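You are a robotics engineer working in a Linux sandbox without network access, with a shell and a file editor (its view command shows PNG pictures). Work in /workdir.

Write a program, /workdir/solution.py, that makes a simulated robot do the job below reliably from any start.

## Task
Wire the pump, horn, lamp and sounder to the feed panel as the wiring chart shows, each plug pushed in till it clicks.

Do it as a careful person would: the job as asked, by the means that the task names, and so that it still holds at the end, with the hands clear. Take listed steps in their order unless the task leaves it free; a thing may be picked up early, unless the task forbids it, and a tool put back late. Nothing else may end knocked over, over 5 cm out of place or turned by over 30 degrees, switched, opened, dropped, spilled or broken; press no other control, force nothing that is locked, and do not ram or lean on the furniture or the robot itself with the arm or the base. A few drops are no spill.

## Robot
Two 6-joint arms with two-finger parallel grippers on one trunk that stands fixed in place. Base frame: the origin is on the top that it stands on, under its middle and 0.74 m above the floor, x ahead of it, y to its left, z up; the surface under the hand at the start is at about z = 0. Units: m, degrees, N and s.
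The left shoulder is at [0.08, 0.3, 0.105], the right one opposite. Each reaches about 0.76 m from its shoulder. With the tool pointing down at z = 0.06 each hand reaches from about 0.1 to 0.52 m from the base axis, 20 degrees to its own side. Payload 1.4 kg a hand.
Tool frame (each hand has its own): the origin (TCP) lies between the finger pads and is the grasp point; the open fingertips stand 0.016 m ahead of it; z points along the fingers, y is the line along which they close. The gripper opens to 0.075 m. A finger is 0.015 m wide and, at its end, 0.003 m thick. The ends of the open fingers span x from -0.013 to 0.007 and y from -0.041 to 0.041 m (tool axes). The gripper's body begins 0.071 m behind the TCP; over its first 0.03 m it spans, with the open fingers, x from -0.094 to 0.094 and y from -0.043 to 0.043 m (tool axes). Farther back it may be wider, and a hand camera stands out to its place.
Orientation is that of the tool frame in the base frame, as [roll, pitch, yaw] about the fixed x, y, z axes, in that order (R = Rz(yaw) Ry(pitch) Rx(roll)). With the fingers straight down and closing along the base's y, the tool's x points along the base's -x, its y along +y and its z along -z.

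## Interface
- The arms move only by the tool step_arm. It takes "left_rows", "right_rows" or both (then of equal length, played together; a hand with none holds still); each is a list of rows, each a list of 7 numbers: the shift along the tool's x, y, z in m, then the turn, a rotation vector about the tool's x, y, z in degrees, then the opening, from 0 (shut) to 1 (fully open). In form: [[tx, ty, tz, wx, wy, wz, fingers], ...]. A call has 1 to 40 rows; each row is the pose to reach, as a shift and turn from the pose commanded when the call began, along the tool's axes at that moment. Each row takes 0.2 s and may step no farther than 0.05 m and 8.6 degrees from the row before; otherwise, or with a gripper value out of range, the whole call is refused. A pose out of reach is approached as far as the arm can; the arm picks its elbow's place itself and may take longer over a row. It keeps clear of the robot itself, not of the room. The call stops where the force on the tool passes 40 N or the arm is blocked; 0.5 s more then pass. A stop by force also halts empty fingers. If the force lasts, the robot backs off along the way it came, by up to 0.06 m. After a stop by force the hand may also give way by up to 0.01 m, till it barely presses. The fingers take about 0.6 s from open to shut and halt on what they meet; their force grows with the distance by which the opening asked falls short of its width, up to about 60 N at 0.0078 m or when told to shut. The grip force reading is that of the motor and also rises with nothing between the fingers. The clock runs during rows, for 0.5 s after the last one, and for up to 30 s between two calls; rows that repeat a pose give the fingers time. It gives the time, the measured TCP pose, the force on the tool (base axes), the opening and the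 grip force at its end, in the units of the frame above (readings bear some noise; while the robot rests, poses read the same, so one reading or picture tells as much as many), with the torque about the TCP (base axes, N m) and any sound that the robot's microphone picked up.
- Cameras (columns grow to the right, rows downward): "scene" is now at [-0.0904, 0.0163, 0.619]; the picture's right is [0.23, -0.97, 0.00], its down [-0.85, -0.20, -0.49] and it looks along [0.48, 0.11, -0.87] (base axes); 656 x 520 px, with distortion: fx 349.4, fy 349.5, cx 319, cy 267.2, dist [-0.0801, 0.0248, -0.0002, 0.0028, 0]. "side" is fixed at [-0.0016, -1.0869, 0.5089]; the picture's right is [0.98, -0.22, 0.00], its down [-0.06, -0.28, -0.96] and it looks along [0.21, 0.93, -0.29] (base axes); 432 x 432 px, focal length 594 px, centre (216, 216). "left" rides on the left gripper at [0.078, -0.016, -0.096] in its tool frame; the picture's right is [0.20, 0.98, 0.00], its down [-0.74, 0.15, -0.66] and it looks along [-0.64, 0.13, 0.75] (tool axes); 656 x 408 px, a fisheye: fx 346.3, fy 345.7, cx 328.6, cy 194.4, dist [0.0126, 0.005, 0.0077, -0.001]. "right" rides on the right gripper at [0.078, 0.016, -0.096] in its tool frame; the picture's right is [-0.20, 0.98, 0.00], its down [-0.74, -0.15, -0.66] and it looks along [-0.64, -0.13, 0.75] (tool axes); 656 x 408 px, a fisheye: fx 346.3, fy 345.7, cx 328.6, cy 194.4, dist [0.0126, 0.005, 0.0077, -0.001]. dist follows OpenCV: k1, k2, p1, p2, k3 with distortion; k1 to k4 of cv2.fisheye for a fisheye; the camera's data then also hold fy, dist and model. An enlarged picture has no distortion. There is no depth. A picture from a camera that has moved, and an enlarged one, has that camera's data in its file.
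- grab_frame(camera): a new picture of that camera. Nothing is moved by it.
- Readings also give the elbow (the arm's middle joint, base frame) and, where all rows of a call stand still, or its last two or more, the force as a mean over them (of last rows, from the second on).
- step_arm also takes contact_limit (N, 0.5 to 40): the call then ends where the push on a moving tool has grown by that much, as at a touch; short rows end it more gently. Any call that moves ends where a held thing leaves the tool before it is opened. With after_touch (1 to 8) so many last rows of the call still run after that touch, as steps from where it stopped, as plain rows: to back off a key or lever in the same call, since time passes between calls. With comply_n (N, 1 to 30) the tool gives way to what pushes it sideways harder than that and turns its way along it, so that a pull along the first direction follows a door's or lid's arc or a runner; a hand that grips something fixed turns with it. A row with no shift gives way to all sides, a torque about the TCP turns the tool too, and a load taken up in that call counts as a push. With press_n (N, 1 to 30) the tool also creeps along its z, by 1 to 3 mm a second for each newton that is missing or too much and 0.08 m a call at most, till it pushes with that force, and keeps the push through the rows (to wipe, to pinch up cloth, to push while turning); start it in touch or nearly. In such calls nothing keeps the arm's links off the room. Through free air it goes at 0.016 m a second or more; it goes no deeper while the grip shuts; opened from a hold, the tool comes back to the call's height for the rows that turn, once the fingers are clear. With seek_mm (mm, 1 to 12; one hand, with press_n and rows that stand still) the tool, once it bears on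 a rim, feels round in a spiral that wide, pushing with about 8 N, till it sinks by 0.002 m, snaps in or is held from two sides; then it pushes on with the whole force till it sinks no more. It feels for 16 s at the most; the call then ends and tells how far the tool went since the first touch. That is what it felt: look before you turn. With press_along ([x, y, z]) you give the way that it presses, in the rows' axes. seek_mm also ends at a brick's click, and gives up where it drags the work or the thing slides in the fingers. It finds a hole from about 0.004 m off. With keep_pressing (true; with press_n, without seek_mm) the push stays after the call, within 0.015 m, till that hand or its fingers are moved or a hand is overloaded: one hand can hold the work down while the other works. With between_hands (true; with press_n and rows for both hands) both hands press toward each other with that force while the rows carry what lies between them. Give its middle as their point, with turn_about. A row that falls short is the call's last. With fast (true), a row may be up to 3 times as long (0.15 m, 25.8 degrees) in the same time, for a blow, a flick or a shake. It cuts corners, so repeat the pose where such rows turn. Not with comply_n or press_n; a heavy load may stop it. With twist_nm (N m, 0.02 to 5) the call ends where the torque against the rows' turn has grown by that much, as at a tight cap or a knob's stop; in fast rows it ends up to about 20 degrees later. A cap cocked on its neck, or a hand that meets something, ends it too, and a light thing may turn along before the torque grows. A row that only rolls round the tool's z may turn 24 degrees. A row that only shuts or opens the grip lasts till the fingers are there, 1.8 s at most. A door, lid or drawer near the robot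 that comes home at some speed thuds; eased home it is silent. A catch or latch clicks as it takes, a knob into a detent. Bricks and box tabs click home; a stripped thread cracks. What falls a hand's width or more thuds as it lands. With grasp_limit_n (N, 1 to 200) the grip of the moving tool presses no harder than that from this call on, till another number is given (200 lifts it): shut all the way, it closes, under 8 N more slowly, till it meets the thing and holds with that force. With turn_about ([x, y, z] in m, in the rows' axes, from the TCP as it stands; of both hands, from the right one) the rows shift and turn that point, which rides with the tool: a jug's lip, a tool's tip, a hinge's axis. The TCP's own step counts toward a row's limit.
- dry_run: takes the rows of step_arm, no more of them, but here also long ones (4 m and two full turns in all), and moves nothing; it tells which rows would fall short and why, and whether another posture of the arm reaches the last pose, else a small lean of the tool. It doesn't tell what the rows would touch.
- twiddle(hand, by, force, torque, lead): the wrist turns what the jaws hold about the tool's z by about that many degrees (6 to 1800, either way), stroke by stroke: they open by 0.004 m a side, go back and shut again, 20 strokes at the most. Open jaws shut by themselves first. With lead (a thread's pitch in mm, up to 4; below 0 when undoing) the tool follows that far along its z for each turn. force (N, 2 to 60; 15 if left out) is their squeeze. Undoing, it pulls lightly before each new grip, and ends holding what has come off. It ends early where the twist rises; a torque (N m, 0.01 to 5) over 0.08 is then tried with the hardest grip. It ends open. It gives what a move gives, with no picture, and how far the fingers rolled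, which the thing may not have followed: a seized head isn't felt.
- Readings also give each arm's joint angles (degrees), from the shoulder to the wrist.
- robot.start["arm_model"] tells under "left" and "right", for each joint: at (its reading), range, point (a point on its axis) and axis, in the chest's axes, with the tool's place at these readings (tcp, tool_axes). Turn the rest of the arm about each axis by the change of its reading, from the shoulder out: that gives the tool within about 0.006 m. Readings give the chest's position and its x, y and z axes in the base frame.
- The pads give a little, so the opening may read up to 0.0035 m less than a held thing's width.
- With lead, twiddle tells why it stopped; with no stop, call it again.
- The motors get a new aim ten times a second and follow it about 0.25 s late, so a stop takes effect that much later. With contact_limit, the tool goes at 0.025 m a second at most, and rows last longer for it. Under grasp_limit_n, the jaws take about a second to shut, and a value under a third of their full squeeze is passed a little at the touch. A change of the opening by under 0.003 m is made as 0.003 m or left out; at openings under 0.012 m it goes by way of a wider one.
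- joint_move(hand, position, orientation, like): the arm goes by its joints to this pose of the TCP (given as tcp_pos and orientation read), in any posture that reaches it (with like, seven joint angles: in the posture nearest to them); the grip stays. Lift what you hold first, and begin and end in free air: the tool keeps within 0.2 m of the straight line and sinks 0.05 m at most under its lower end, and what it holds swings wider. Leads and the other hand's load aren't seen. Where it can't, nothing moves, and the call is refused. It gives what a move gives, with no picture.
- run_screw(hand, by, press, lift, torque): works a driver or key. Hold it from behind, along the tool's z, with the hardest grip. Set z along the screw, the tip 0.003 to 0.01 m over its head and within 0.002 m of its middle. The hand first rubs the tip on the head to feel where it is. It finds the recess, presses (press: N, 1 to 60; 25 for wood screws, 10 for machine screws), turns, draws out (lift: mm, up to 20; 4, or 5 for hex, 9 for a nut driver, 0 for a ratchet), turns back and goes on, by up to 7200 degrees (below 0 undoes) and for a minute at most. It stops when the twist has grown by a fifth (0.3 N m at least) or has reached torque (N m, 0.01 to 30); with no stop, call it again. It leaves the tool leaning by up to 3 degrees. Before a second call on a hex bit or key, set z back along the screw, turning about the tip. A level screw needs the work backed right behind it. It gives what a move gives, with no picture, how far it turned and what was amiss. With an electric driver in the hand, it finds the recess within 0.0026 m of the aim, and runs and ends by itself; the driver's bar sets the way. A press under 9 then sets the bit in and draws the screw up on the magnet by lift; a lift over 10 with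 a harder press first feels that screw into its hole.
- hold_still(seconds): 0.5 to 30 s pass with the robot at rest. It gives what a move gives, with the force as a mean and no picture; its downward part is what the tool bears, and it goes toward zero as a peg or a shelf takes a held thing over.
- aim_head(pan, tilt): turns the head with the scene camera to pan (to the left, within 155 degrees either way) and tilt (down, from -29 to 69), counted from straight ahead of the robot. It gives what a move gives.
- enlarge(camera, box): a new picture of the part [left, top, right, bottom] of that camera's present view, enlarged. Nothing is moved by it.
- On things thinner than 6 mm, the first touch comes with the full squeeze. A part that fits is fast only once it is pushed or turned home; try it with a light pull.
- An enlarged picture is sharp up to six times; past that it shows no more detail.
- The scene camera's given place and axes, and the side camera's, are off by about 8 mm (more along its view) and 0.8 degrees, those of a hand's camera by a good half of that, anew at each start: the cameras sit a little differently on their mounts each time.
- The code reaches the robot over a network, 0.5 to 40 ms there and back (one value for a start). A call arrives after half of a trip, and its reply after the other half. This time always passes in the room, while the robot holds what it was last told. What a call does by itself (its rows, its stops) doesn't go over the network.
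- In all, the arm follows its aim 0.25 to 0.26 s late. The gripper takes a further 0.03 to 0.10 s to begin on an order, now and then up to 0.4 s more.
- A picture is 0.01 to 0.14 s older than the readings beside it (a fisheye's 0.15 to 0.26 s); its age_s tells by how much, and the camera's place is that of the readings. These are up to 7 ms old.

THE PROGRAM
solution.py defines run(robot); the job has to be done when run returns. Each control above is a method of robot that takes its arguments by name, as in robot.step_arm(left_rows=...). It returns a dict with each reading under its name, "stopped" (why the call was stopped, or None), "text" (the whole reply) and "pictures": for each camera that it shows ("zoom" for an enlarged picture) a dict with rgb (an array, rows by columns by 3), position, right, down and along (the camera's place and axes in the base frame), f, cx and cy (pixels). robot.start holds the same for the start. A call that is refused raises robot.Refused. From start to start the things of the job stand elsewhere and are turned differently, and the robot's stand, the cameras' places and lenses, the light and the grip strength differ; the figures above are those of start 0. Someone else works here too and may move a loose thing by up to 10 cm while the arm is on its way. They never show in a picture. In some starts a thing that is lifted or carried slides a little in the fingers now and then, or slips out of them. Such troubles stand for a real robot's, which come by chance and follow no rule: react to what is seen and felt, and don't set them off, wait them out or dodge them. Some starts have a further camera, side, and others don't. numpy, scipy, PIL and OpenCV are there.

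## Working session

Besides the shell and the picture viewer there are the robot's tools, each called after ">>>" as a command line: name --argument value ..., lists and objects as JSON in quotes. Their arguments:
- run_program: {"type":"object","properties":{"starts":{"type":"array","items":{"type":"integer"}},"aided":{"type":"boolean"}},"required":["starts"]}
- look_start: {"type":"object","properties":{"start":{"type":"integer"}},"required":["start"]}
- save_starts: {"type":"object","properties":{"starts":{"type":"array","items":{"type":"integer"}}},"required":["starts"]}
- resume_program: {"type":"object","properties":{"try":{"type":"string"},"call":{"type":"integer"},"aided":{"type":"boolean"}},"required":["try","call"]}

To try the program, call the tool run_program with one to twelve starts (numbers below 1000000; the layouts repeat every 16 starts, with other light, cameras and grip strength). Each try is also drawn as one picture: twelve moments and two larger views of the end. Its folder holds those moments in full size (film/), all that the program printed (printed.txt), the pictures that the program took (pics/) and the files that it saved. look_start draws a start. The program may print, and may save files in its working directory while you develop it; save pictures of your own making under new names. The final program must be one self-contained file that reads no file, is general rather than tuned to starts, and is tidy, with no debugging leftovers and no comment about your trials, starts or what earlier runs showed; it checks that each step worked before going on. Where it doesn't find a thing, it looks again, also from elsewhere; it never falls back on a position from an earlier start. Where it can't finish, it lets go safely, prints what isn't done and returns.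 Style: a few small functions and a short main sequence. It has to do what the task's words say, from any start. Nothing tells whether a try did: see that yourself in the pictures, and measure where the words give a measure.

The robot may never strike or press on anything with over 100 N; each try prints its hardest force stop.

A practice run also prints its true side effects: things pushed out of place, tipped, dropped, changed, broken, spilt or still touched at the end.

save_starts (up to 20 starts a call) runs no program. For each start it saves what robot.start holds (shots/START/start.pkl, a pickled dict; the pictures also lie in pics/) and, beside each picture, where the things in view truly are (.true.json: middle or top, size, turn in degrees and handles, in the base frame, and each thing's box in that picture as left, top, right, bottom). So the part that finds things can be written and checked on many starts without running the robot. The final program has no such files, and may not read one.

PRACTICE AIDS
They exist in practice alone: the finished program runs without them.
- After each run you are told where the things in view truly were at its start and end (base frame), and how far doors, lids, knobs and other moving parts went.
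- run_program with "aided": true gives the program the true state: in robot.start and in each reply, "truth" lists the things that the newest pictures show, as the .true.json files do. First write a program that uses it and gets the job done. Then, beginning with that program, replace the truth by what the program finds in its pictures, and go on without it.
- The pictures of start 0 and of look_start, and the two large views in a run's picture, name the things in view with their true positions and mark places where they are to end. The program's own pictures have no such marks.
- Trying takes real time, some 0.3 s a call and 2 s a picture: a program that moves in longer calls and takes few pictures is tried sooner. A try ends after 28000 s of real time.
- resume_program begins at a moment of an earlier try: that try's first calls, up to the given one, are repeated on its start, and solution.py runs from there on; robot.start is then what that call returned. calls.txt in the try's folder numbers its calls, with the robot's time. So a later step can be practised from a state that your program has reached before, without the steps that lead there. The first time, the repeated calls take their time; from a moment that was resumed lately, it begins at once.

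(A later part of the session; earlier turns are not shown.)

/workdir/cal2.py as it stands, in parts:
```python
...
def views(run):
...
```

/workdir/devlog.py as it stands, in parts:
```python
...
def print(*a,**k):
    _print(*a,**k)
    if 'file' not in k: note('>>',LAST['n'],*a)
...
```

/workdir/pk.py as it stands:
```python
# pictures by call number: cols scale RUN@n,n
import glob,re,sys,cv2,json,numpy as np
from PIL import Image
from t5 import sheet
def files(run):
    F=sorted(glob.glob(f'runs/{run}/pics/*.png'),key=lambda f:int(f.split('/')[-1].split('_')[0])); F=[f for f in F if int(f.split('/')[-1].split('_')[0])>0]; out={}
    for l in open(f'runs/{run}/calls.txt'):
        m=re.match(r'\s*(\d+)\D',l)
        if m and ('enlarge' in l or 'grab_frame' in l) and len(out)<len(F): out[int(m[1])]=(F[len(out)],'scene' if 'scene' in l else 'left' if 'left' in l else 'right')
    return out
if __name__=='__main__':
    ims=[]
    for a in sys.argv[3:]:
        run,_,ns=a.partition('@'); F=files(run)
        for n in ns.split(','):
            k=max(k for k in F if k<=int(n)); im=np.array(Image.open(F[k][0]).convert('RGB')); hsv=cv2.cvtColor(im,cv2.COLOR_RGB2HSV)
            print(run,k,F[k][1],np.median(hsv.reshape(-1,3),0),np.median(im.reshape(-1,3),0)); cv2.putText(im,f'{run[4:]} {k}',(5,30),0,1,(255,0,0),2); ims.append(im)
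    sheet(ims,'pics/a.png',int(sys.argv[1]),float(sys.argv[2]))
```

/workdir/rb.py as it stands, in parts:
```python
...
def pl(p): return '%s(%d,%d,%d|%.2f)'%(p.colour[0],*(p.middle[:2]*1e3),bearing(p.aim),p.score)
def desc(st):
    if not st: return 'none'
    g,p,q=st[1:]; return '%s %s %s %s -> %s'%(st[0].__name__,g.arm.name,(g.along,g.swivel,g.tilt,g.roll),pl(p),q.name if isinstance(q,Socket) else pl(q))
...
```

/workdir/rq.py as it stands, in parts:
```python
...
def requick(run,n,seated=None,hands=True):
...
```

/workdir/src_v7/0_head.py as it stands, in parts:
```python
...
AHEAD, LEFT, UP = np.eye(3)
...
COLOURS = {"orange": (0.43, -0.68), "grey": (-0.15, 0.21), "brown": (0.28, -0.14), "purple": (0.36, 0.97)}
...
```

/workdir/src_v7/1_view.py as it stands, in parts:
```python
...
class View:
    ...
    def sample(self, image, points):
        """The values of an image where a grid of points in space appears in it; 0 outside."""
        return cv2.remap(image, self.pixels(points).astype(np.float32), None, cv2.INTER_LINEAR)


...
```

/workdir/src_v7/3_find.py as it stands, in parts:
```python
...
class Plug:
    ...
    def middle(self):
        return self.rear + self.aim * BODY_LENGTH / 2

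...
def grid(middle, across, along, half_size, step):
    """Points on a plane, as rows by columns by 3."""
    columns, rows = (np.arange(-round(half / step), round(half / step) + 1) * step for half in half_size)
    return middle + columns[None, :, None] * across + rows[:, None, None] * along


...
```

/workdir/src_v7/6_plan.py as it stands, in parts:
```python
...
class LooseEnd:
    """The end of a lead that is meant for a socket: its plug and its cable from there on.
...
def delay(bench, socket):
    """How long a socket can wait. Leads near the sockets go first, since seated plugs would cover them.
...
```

View /workdir/pics/b.png

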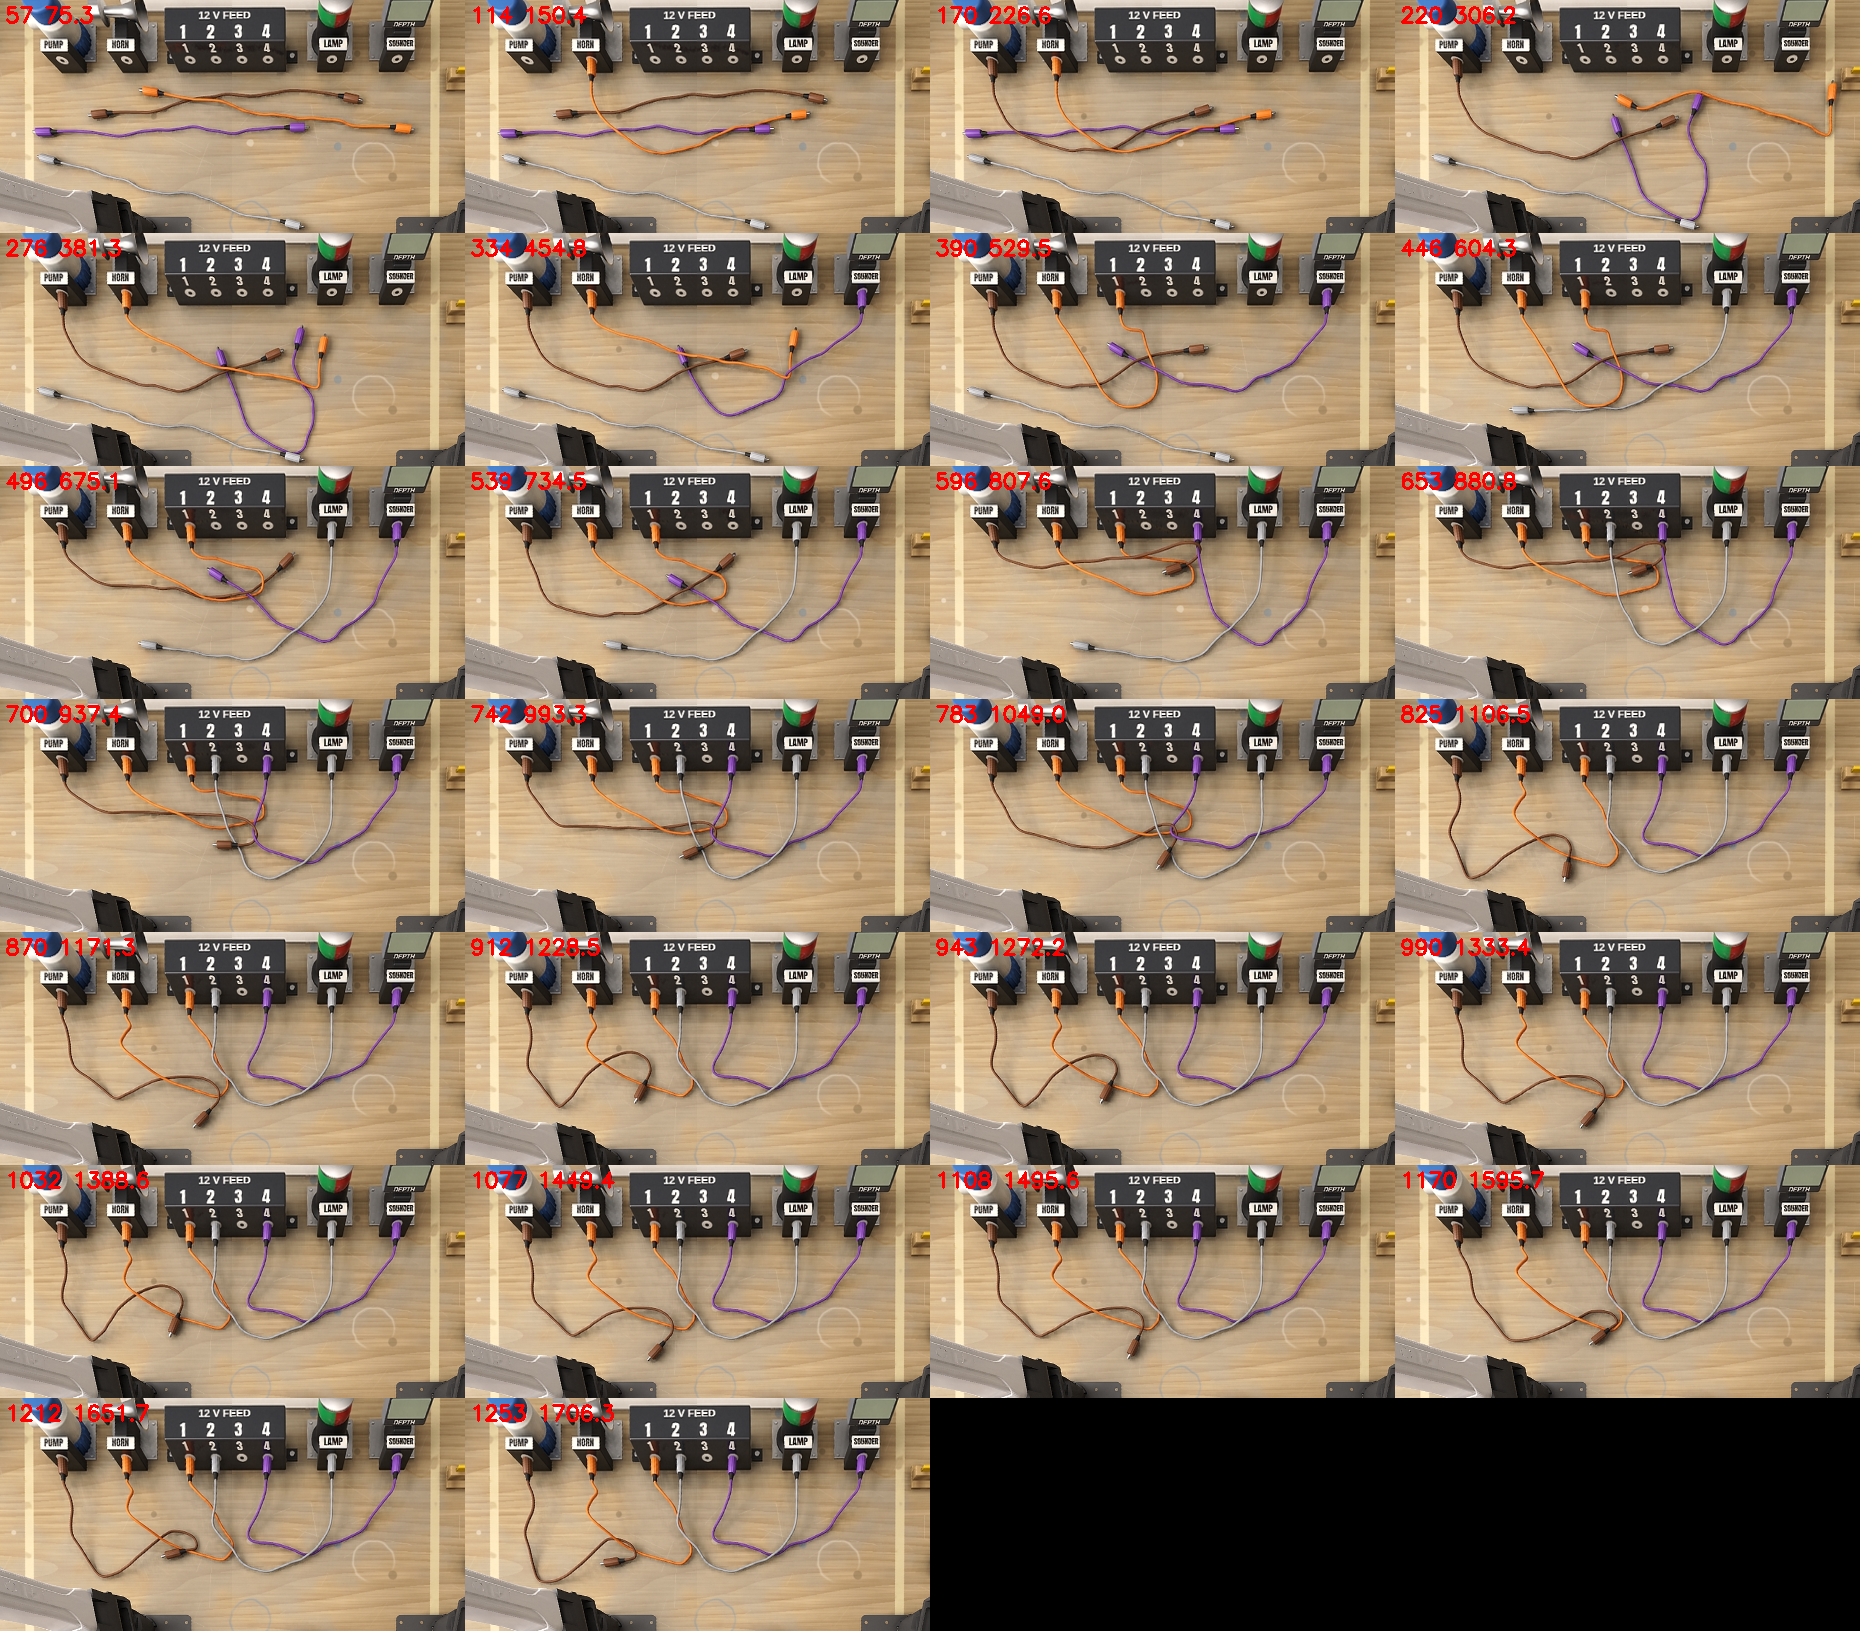

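View /workdir/pics/a.png

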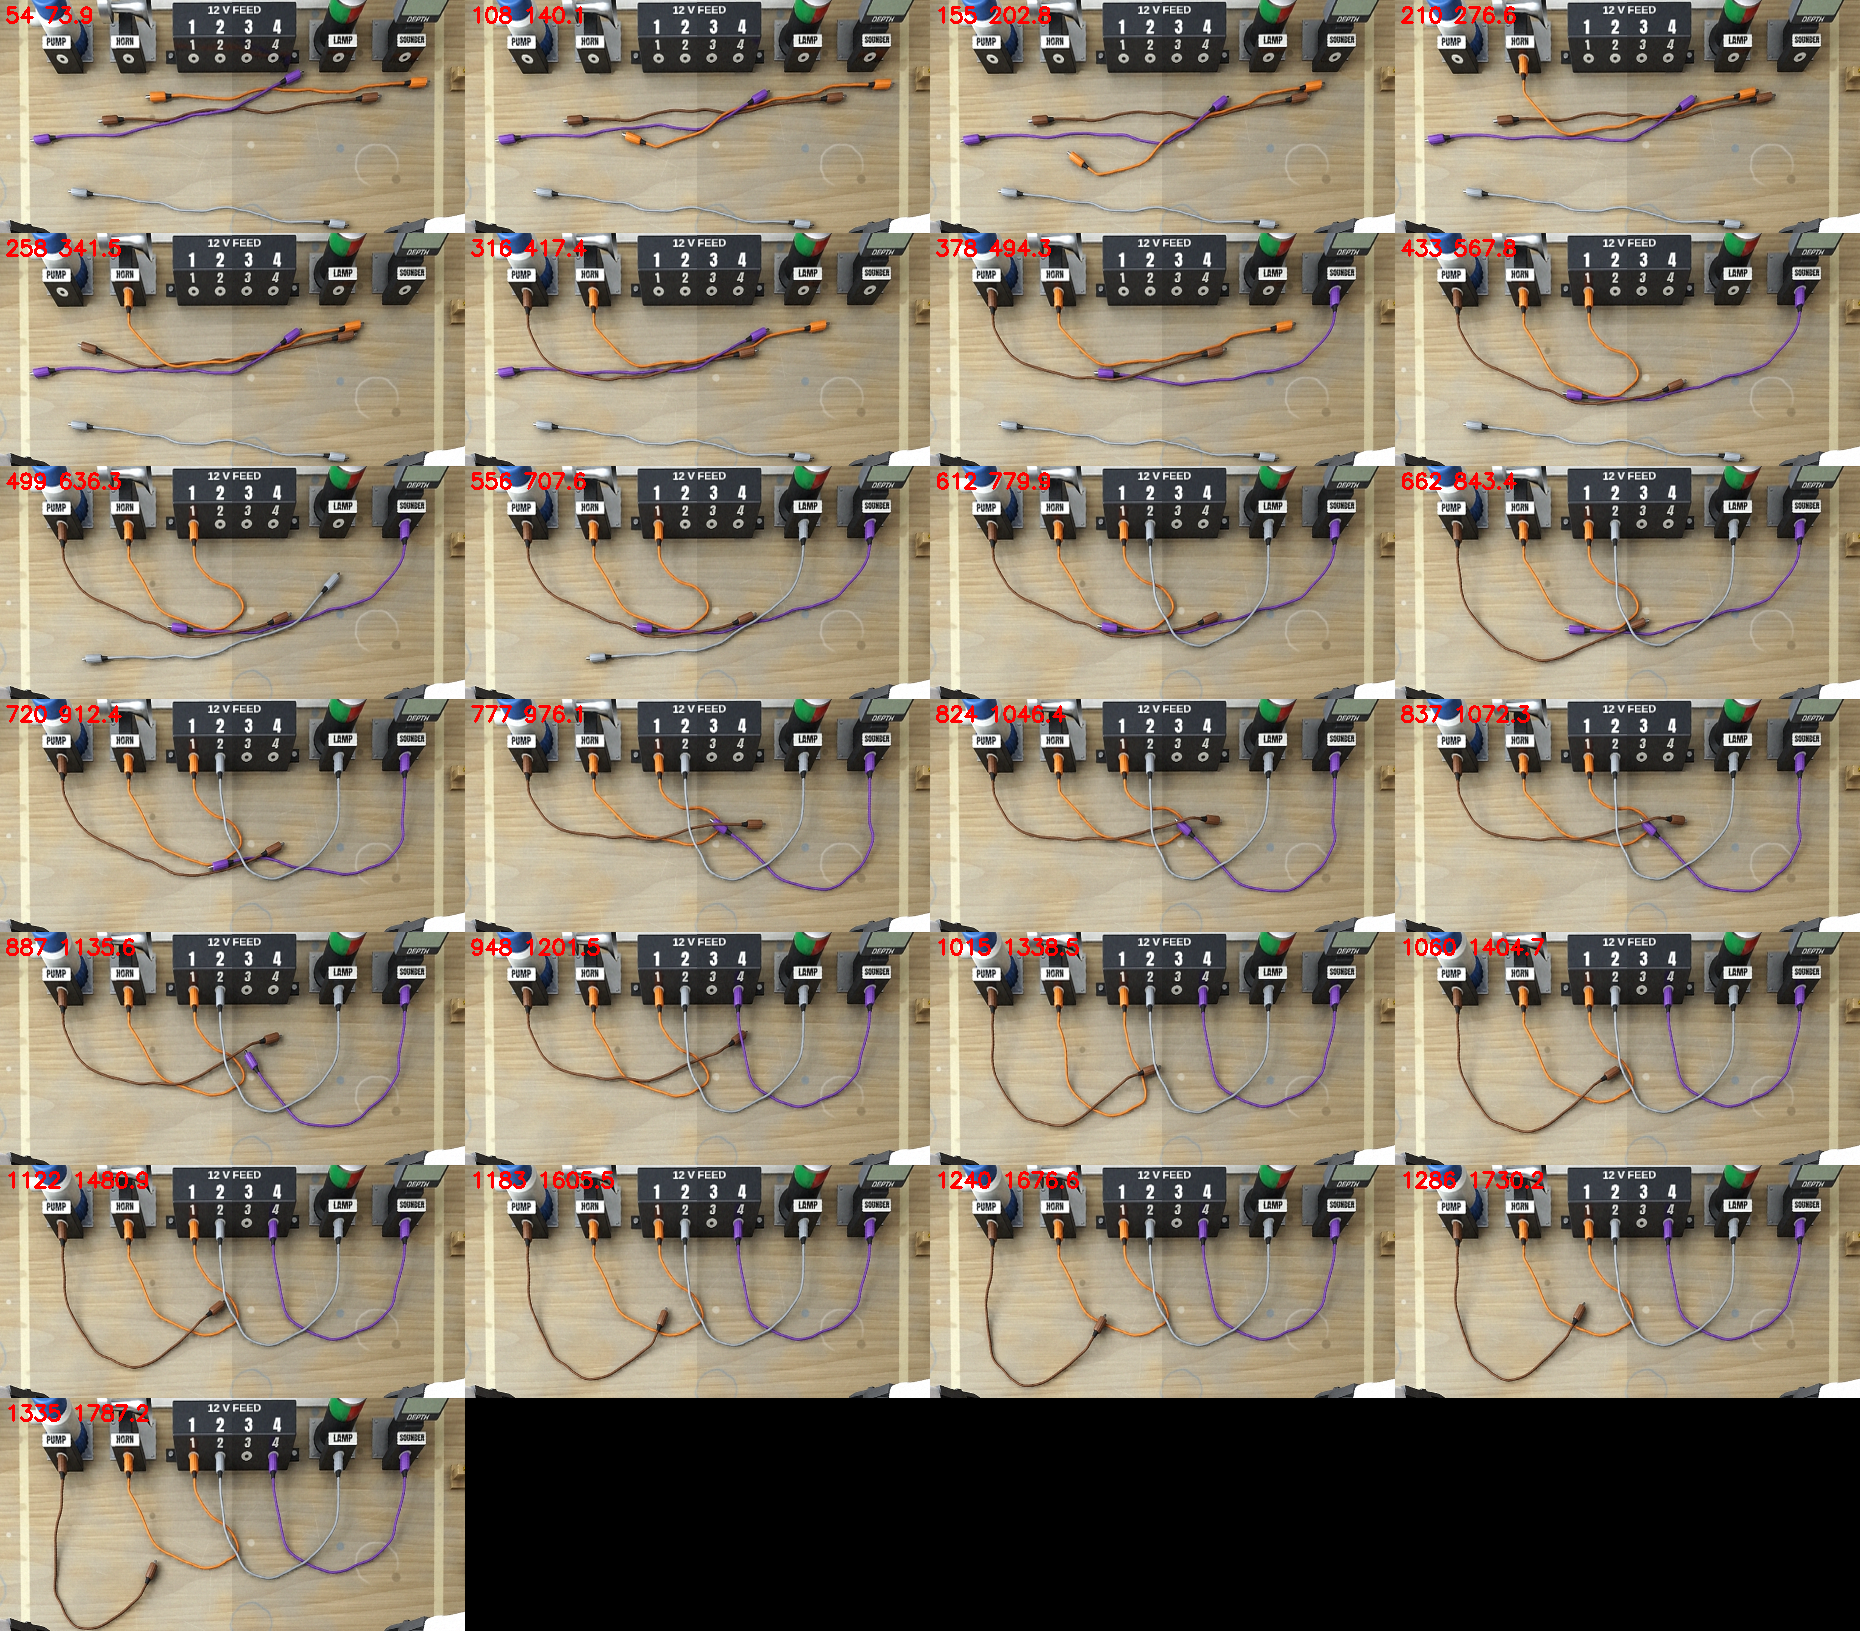

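```bash
cd /workdir && cat > t37.py <<'EOF'
from rq import *
run=sys.argv[1]; ims=[]
for n in map(int,sys.argv[2].split(',')):
    b,arms,k=requick(run,n); print(k,b.middle.round(3),[pl(p) for P in b.plugs.values() for p in P])
    G=grid(np.array([b.middle[0]-.06,b.middle[1],0.]),-LEFT,-AHEAD,(.44,.24),.0014)
    L,R=b.views[0][0],b.views[1][0]; im=L.sample(L.rgb,G); h=im.shape[1]//2; im[:,h:]=R.sample(R.rgb,G)[:,h:]
    def px(p): return np.stack([(G[0,0,1]-p[...,1])/.0014,(G[0,0,0]-p[...,0])/.0014],-1).astype(np.int32)
    for s,p in itertools.chain(*map(b.pairs,COLOURS)):
        e=LooseEnd(b,s,p); cv2.polylines(im,[px(e.course)],False,(0,255,255),1); cv2.circle(im,tuple(px(e.course[0])),5,(0,255,255),2)
        print('  ',s.colour,'delay %.1f snag %.3f'%(delay(b,s),e.snagged))
        for P in (plan_plugging,plan_moving,plan_pulling)[0 if p else 2:]:
            r=P(b,arms,e); print('     ',P.__name__,'%.1f'%r[0],desc(r[1:]) if r[0]<np.inf else '')
            if r[0]<np.inf and P is not plan_plugging: cv2.arrowedLine(im,tuple(px(r[3].rear)),tuple(px(r[4].rear)),(255,0,0) if P is plan_pulling else (0,255,0),2)
    cv2.putText(im,str(k),(5,22),0,.7,(255,0,0),2); ims.append(im)
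while len(ims)%3: ims.append(ims[0]*0)
cv2.imwrite('pics/a.png',np.vstack([np.hstack(ims[i:i+3]) for i in range(0,len(ims),3)])[...,::-1])
EOF
python3 t37.py 032_start136 341,565,775,840,968,1096,1165,1399,2577
```

```text
341 [0.323 0.024 0.035] ['o(190,-167,-67|0.99)', 'g(129,-341,-90|1.00)', 'g(107,155,90|0.99)', 'b(175,344,67|0.97)', 'p(132,119,90|0.95)']
   orange delay 14.0 snag 0.000
      plan_plugging 3.0 plug_in left (0.0055, 0, 35, 0) o(190,-167,-67|0.99) -> feed 1
      plan_moving 2.3 move_plug right (0.018, 0, 10, 0) o(190,-167,-67|0.99) -> o(225,-137,-67|0.99)
      plan_pulling 0.9 pull_cable left (0, 180, 30, 0) o(161,-97,114|1.00) -> o(201,-28,114|1.00)
   grey delay 17.1 snag 0.000
      plan_plugging 2.0 plug_in right (0.0055, 0, 35, 0) g(107,155,90|0.99) -> feed 2
      plan_moving 2.0 move_plug right (0.004, 0, 25, 0) g(107,155,90|0.99) -> g(160,215,90|0.99)
      plan_pulling 3.6 pull_cable left (0, 180, 30, 0) g(107,50,90|1.00) -> g(187,50,90|1.00)
   grey delay 11.1 snag 0.000
      plan_plugging inf 
      plan_moving inf 
      plan_pulling 6.3 pull_cable left (0, 180, 30, 0) g(129,-135,84|0.98) -> g(129,-55,84|0.98)
   brown delay 16.5 snag 0.000
      plan_plugging inf 
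      plan_moving 0.9 move_plug left (0.018, 0, 10, 0) b(175,344,67|0.97) -> b(205,344,67|0.97)
      plan_pulling 5.0 pull_cable right (0, 0, 30, 0) b(127,205,84|0.99) -> b(196,165,84|0.99)
   purple delay 16.4 snag 0.000
      plan_plugging 1.2 plug_in right (0.0055, 0, 35, 0) p(132,119,90|0.95) -> feed 4
      plan_moving 0.4 move_plug right (0.018, 0, 25, 0) p(132,119,90|0.95) -> p(180,59,90|0.95)
      plan_pulling 2.3 pull_cable left (0, 180, 30, 0) p(156,-124,114|1.00) -> p(156,-204,114|1.00)
565 [0.323 0.024 0.035] ['g(153,-330,-120|1.00)', 'g(90,131,105|1.00)', 'b(175,345,67|0.97)']
   grey delay 16.6 snag 0.000
      plan_plugging 0.4 plug_in right (0.0055, 0, 35, 0) g(90,131,105|1.00) -> feed 2
      plan_moving 0.2 move_plug right (0.011, 0, 25, 0) g(90,131,105|1.00) -> g(156,101,105|1.00)
      plan_pulling 2.2 pull_cable left (0, 180, 30, 0) g(141,13,119|1.00) -> g(210,-26,119|1.00)
   grey delay 10.6 snag 0.000
      plan_plugging inf 
      plan_moving inf 
      plan_pulling 4.8 pull_cable right (0, 0, 30, 0) g(216,-139,90|0.73) -> g(216,-59,90|0.73)
   brown delay 16.5 snag 0.000
      plan_plugging inf 
      plan_moving 0.9 move_plug left (0.018, 0, 10, 0) b(175,345,67|0.97) -> b(205,345,67|0.97)
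      plan_pulling 17.2 pull_cable right (0, 0, 30, 0) b(120,186,84|1.00) -> b(189,146,84|1.00)
   purple delay 18.6 snag 0.000
      plan_pulling 2.6 pull_cable right (0, 0, 10, 0) p(173,-146,144|0.95) -> p(133,-77,144|0.95)
775 [0.323 0.024 0.035] ['b(175,345,67|0.94)']
   brown delay 16.5 snag 0.000
      plan_plugging inf 
      plan_moving 0.9 move_plug left (0.018, 0, 10, 0) b(175,345,67|0.94) -> b(205,345,67|0.94)
      plan_pulling 17.2 pull_cable right (0, 0, 30, 0) b(120,186,84|1.00) -> b(189,146,84|1.00)
   purple delay 18.6 snag 0.000
      plan_pulling 2.8 pull_cable right (0, 0, 30, 0) p(160,-81,90|1.00) -> p(160,-1,90|1.00)
840 [0.323 0.024 0.035] ['b(175,345,67|0.96)']
   brown delay 16.5 snag 0.000
      plan_plugging inf 
      plan_moving 0.9 move_plug left (0.018, 0, 10, 0) b(175,345,67|0.96) -> b(205,345,67|0.96)
      plan_pulling 17.2 pull_cable right (0, 0, 30, 0) b(120,188,84|1.00) -> b(189,148,84|1.00)
   purple delay 18.6 snag 0.000
      plan_pulling 2.9 pull_cable right (0, 0, 30, 0) p(151,-81,108|0.99) -> p(151,-1,108|0.99)
968 [0.323 0.024 0.035] ['b(175,345,67|0.95)']
   brown delay 16.5 snag 0.000
      plan_plugging inf 
      plan_moving 0.9 move_plug left (0.018, 0, 10, 0) b(175,345,67|0.95) -> b(205,345,67|0.95)
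      plan_pulling 17.2 pull_cable right (0, 0, 30, 0) b(120,188,84|1.00) -> b(189,148,84|1.00)
   purple delay 18.6 snag 0.000
      plan_pulling inf 
1096 [0.323 0.024 0.035] ['b(178,327,82|0.99)']
   brown delay 16.5 snag 0.000
      plan_plugging inf 
      plan_moving 0.2 move_plug left (0.018, 0, 10, 0) b(178,327,82|0.99) -> b(221,357,82|0.99)
      plan_pulling 1.6 pull_cable right (0, 0, 30, 0) b(161,183,90|1.00) -> b(161,103,90|1.00)
   purple delay 18.6 snag 0.000
      plan_pulling 18.5 pull_cable left (0, 180, 30, 0) p(153,-53,72|0.75) -> p(153,26,72|0.75)
1165 [0.323 0.024 0.035] ['b(169,256,75|0.98)']
   brown delay 16.7 snag 0.078
      plan_plugging inf 
      plan_moving 0.7 move_plug right (0.004, 0, 25, 0) b(169,256,75|0.98) -> b(252,160,35|0.98)
      plan_pulling 1.8 pull_cable right (0, 0, 30, 0) b(146,163,90|0.92) -> b(186,93,90|0.92)
   purple delay 18.6 snag 0.000
      plan_pulling 18.6 pull_cable right (0, 0, 30, 0) p(155,-49,72|0.81) -> p(155,30,72|0.81)
1399 [0.323 0.024 0.035] ['b(164,234,90|1.00)', 'p(245,-110,7|0.59)']
   brown delay 16.8 snag 0.000
      plan_plugging inf 
      plan_moving 0.6 move_plug right (0.004, 0, 25, 0) b(164,234,90|1.00) -> b(252,167,29|1.00)
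      plan_pulling 0.4 pull_cable left (0, 180, 30, 0) b(165,195,84|1.00) -> b(165,115,84|1.00)
   purple delay 11.6 snag 0.000
      plan_plugging 0.0 plug_in right (0.0055, 0, 28, 0) p(245,-110,7|0.59) -> the device of row 4
      plan_moving 0.1 move_plug right (0.011, 0, 25, 0) p(245,-110,7|0.59) -> p(214,-110,7|0.59)
      plan_pulling 21.4 pull_cable left (0, 180, 30, 0) p(163,-43,48|0.85) -> p(233,77,48|0.85)
2577 [0.323 0.024 0.035] ['b(279,60,52|0.70)', 'p(227,-158,-112|0.46)']
   brown delay 9.9 snag 0.000
      plan_plugging inf 
      plan_moving inf 
      plan_pulling inf 
   purple delay 13.1 snag 0.000
      plan_plugging inf 
      plan_moving inf 
      plan_pulling inf 
```

View /workdir/pics/a.png

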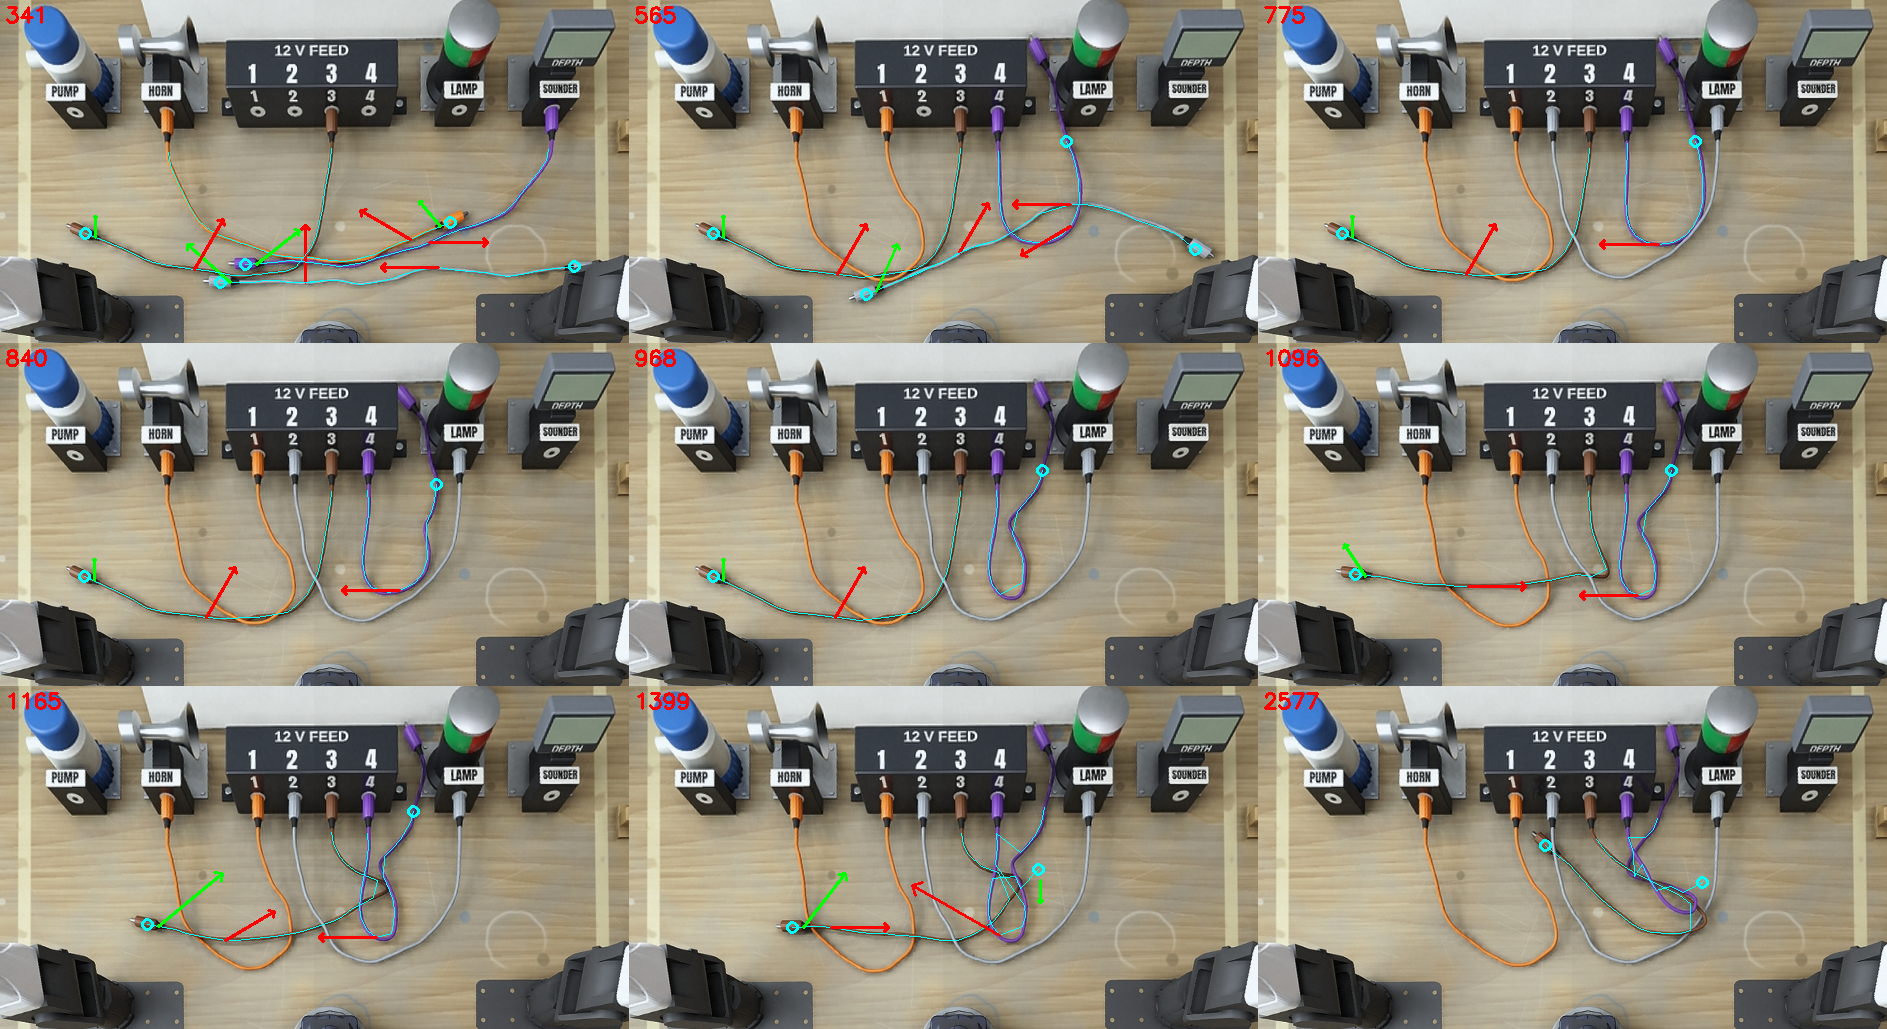

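```bash
cd /workdir; cmp solution.py solution_v7.py && echo same; wc -l solution.py src/*; ls
```

```text
same
  1388 solution.py
    75 src/0_head.py
    64 src/1_view.py
   184 src/2_arm.py
   147 src/3_find.py
    82 src/4_job.py
   161 src/5_fit.py
   380 src/6_plan.py
   229 src/7_act.py
    66 src/8_main.py
  2776 total
base.py
bm.pkl
bm.py
bp.py
cal.py
cal2.py
d1.py
d2.py
d2all.py
d3.py
dev.txt
devlog.py
do.sh
dv.py
e1.py
e10.py
e11.py
e12.py
e13.py
e14.py
e15.py
e16.py
e17.py
e18.py
e2.py
e3.py
e4.py
e5.py
e6.py
e7.py
e8.py
e9.py
ed.py
first.pkl
lib.py
mk.sh
mont.py
pic.py
pics
pk.py
prog.py
rb.py
rp.py
rq.py
runs
sb.py
sh2.py
shots
show.py
sid.py
sim0.py
solution.py
solution_v7.py
src
src_v1
src_v2
src_v3
src_v4
src_v5
src_v6
src_v7
start0
sv.py
t1.py
t10.py
t11.py
t12.py
t13.py
t14.py
t15.py
t16.py
t17.py
t18.py
t19.py
t2.py
t20.py
t21.py
t22.py
t23.py
t24.py
t25.py
t26.py
t27.py
t28.py
t29.py
t2b.py
t3.py
t30.py
t31.py
t32.py
t33.py
t34.py
t35.py
t36.out
t36.py
t37.py
t4.py
t5.py
t6.py
t7.py
t8.py
t9.py
tr.py
v0.py
views_004_start0.pkl
views_004_start16.pkl
x1.py
x2.py
x3.py
```

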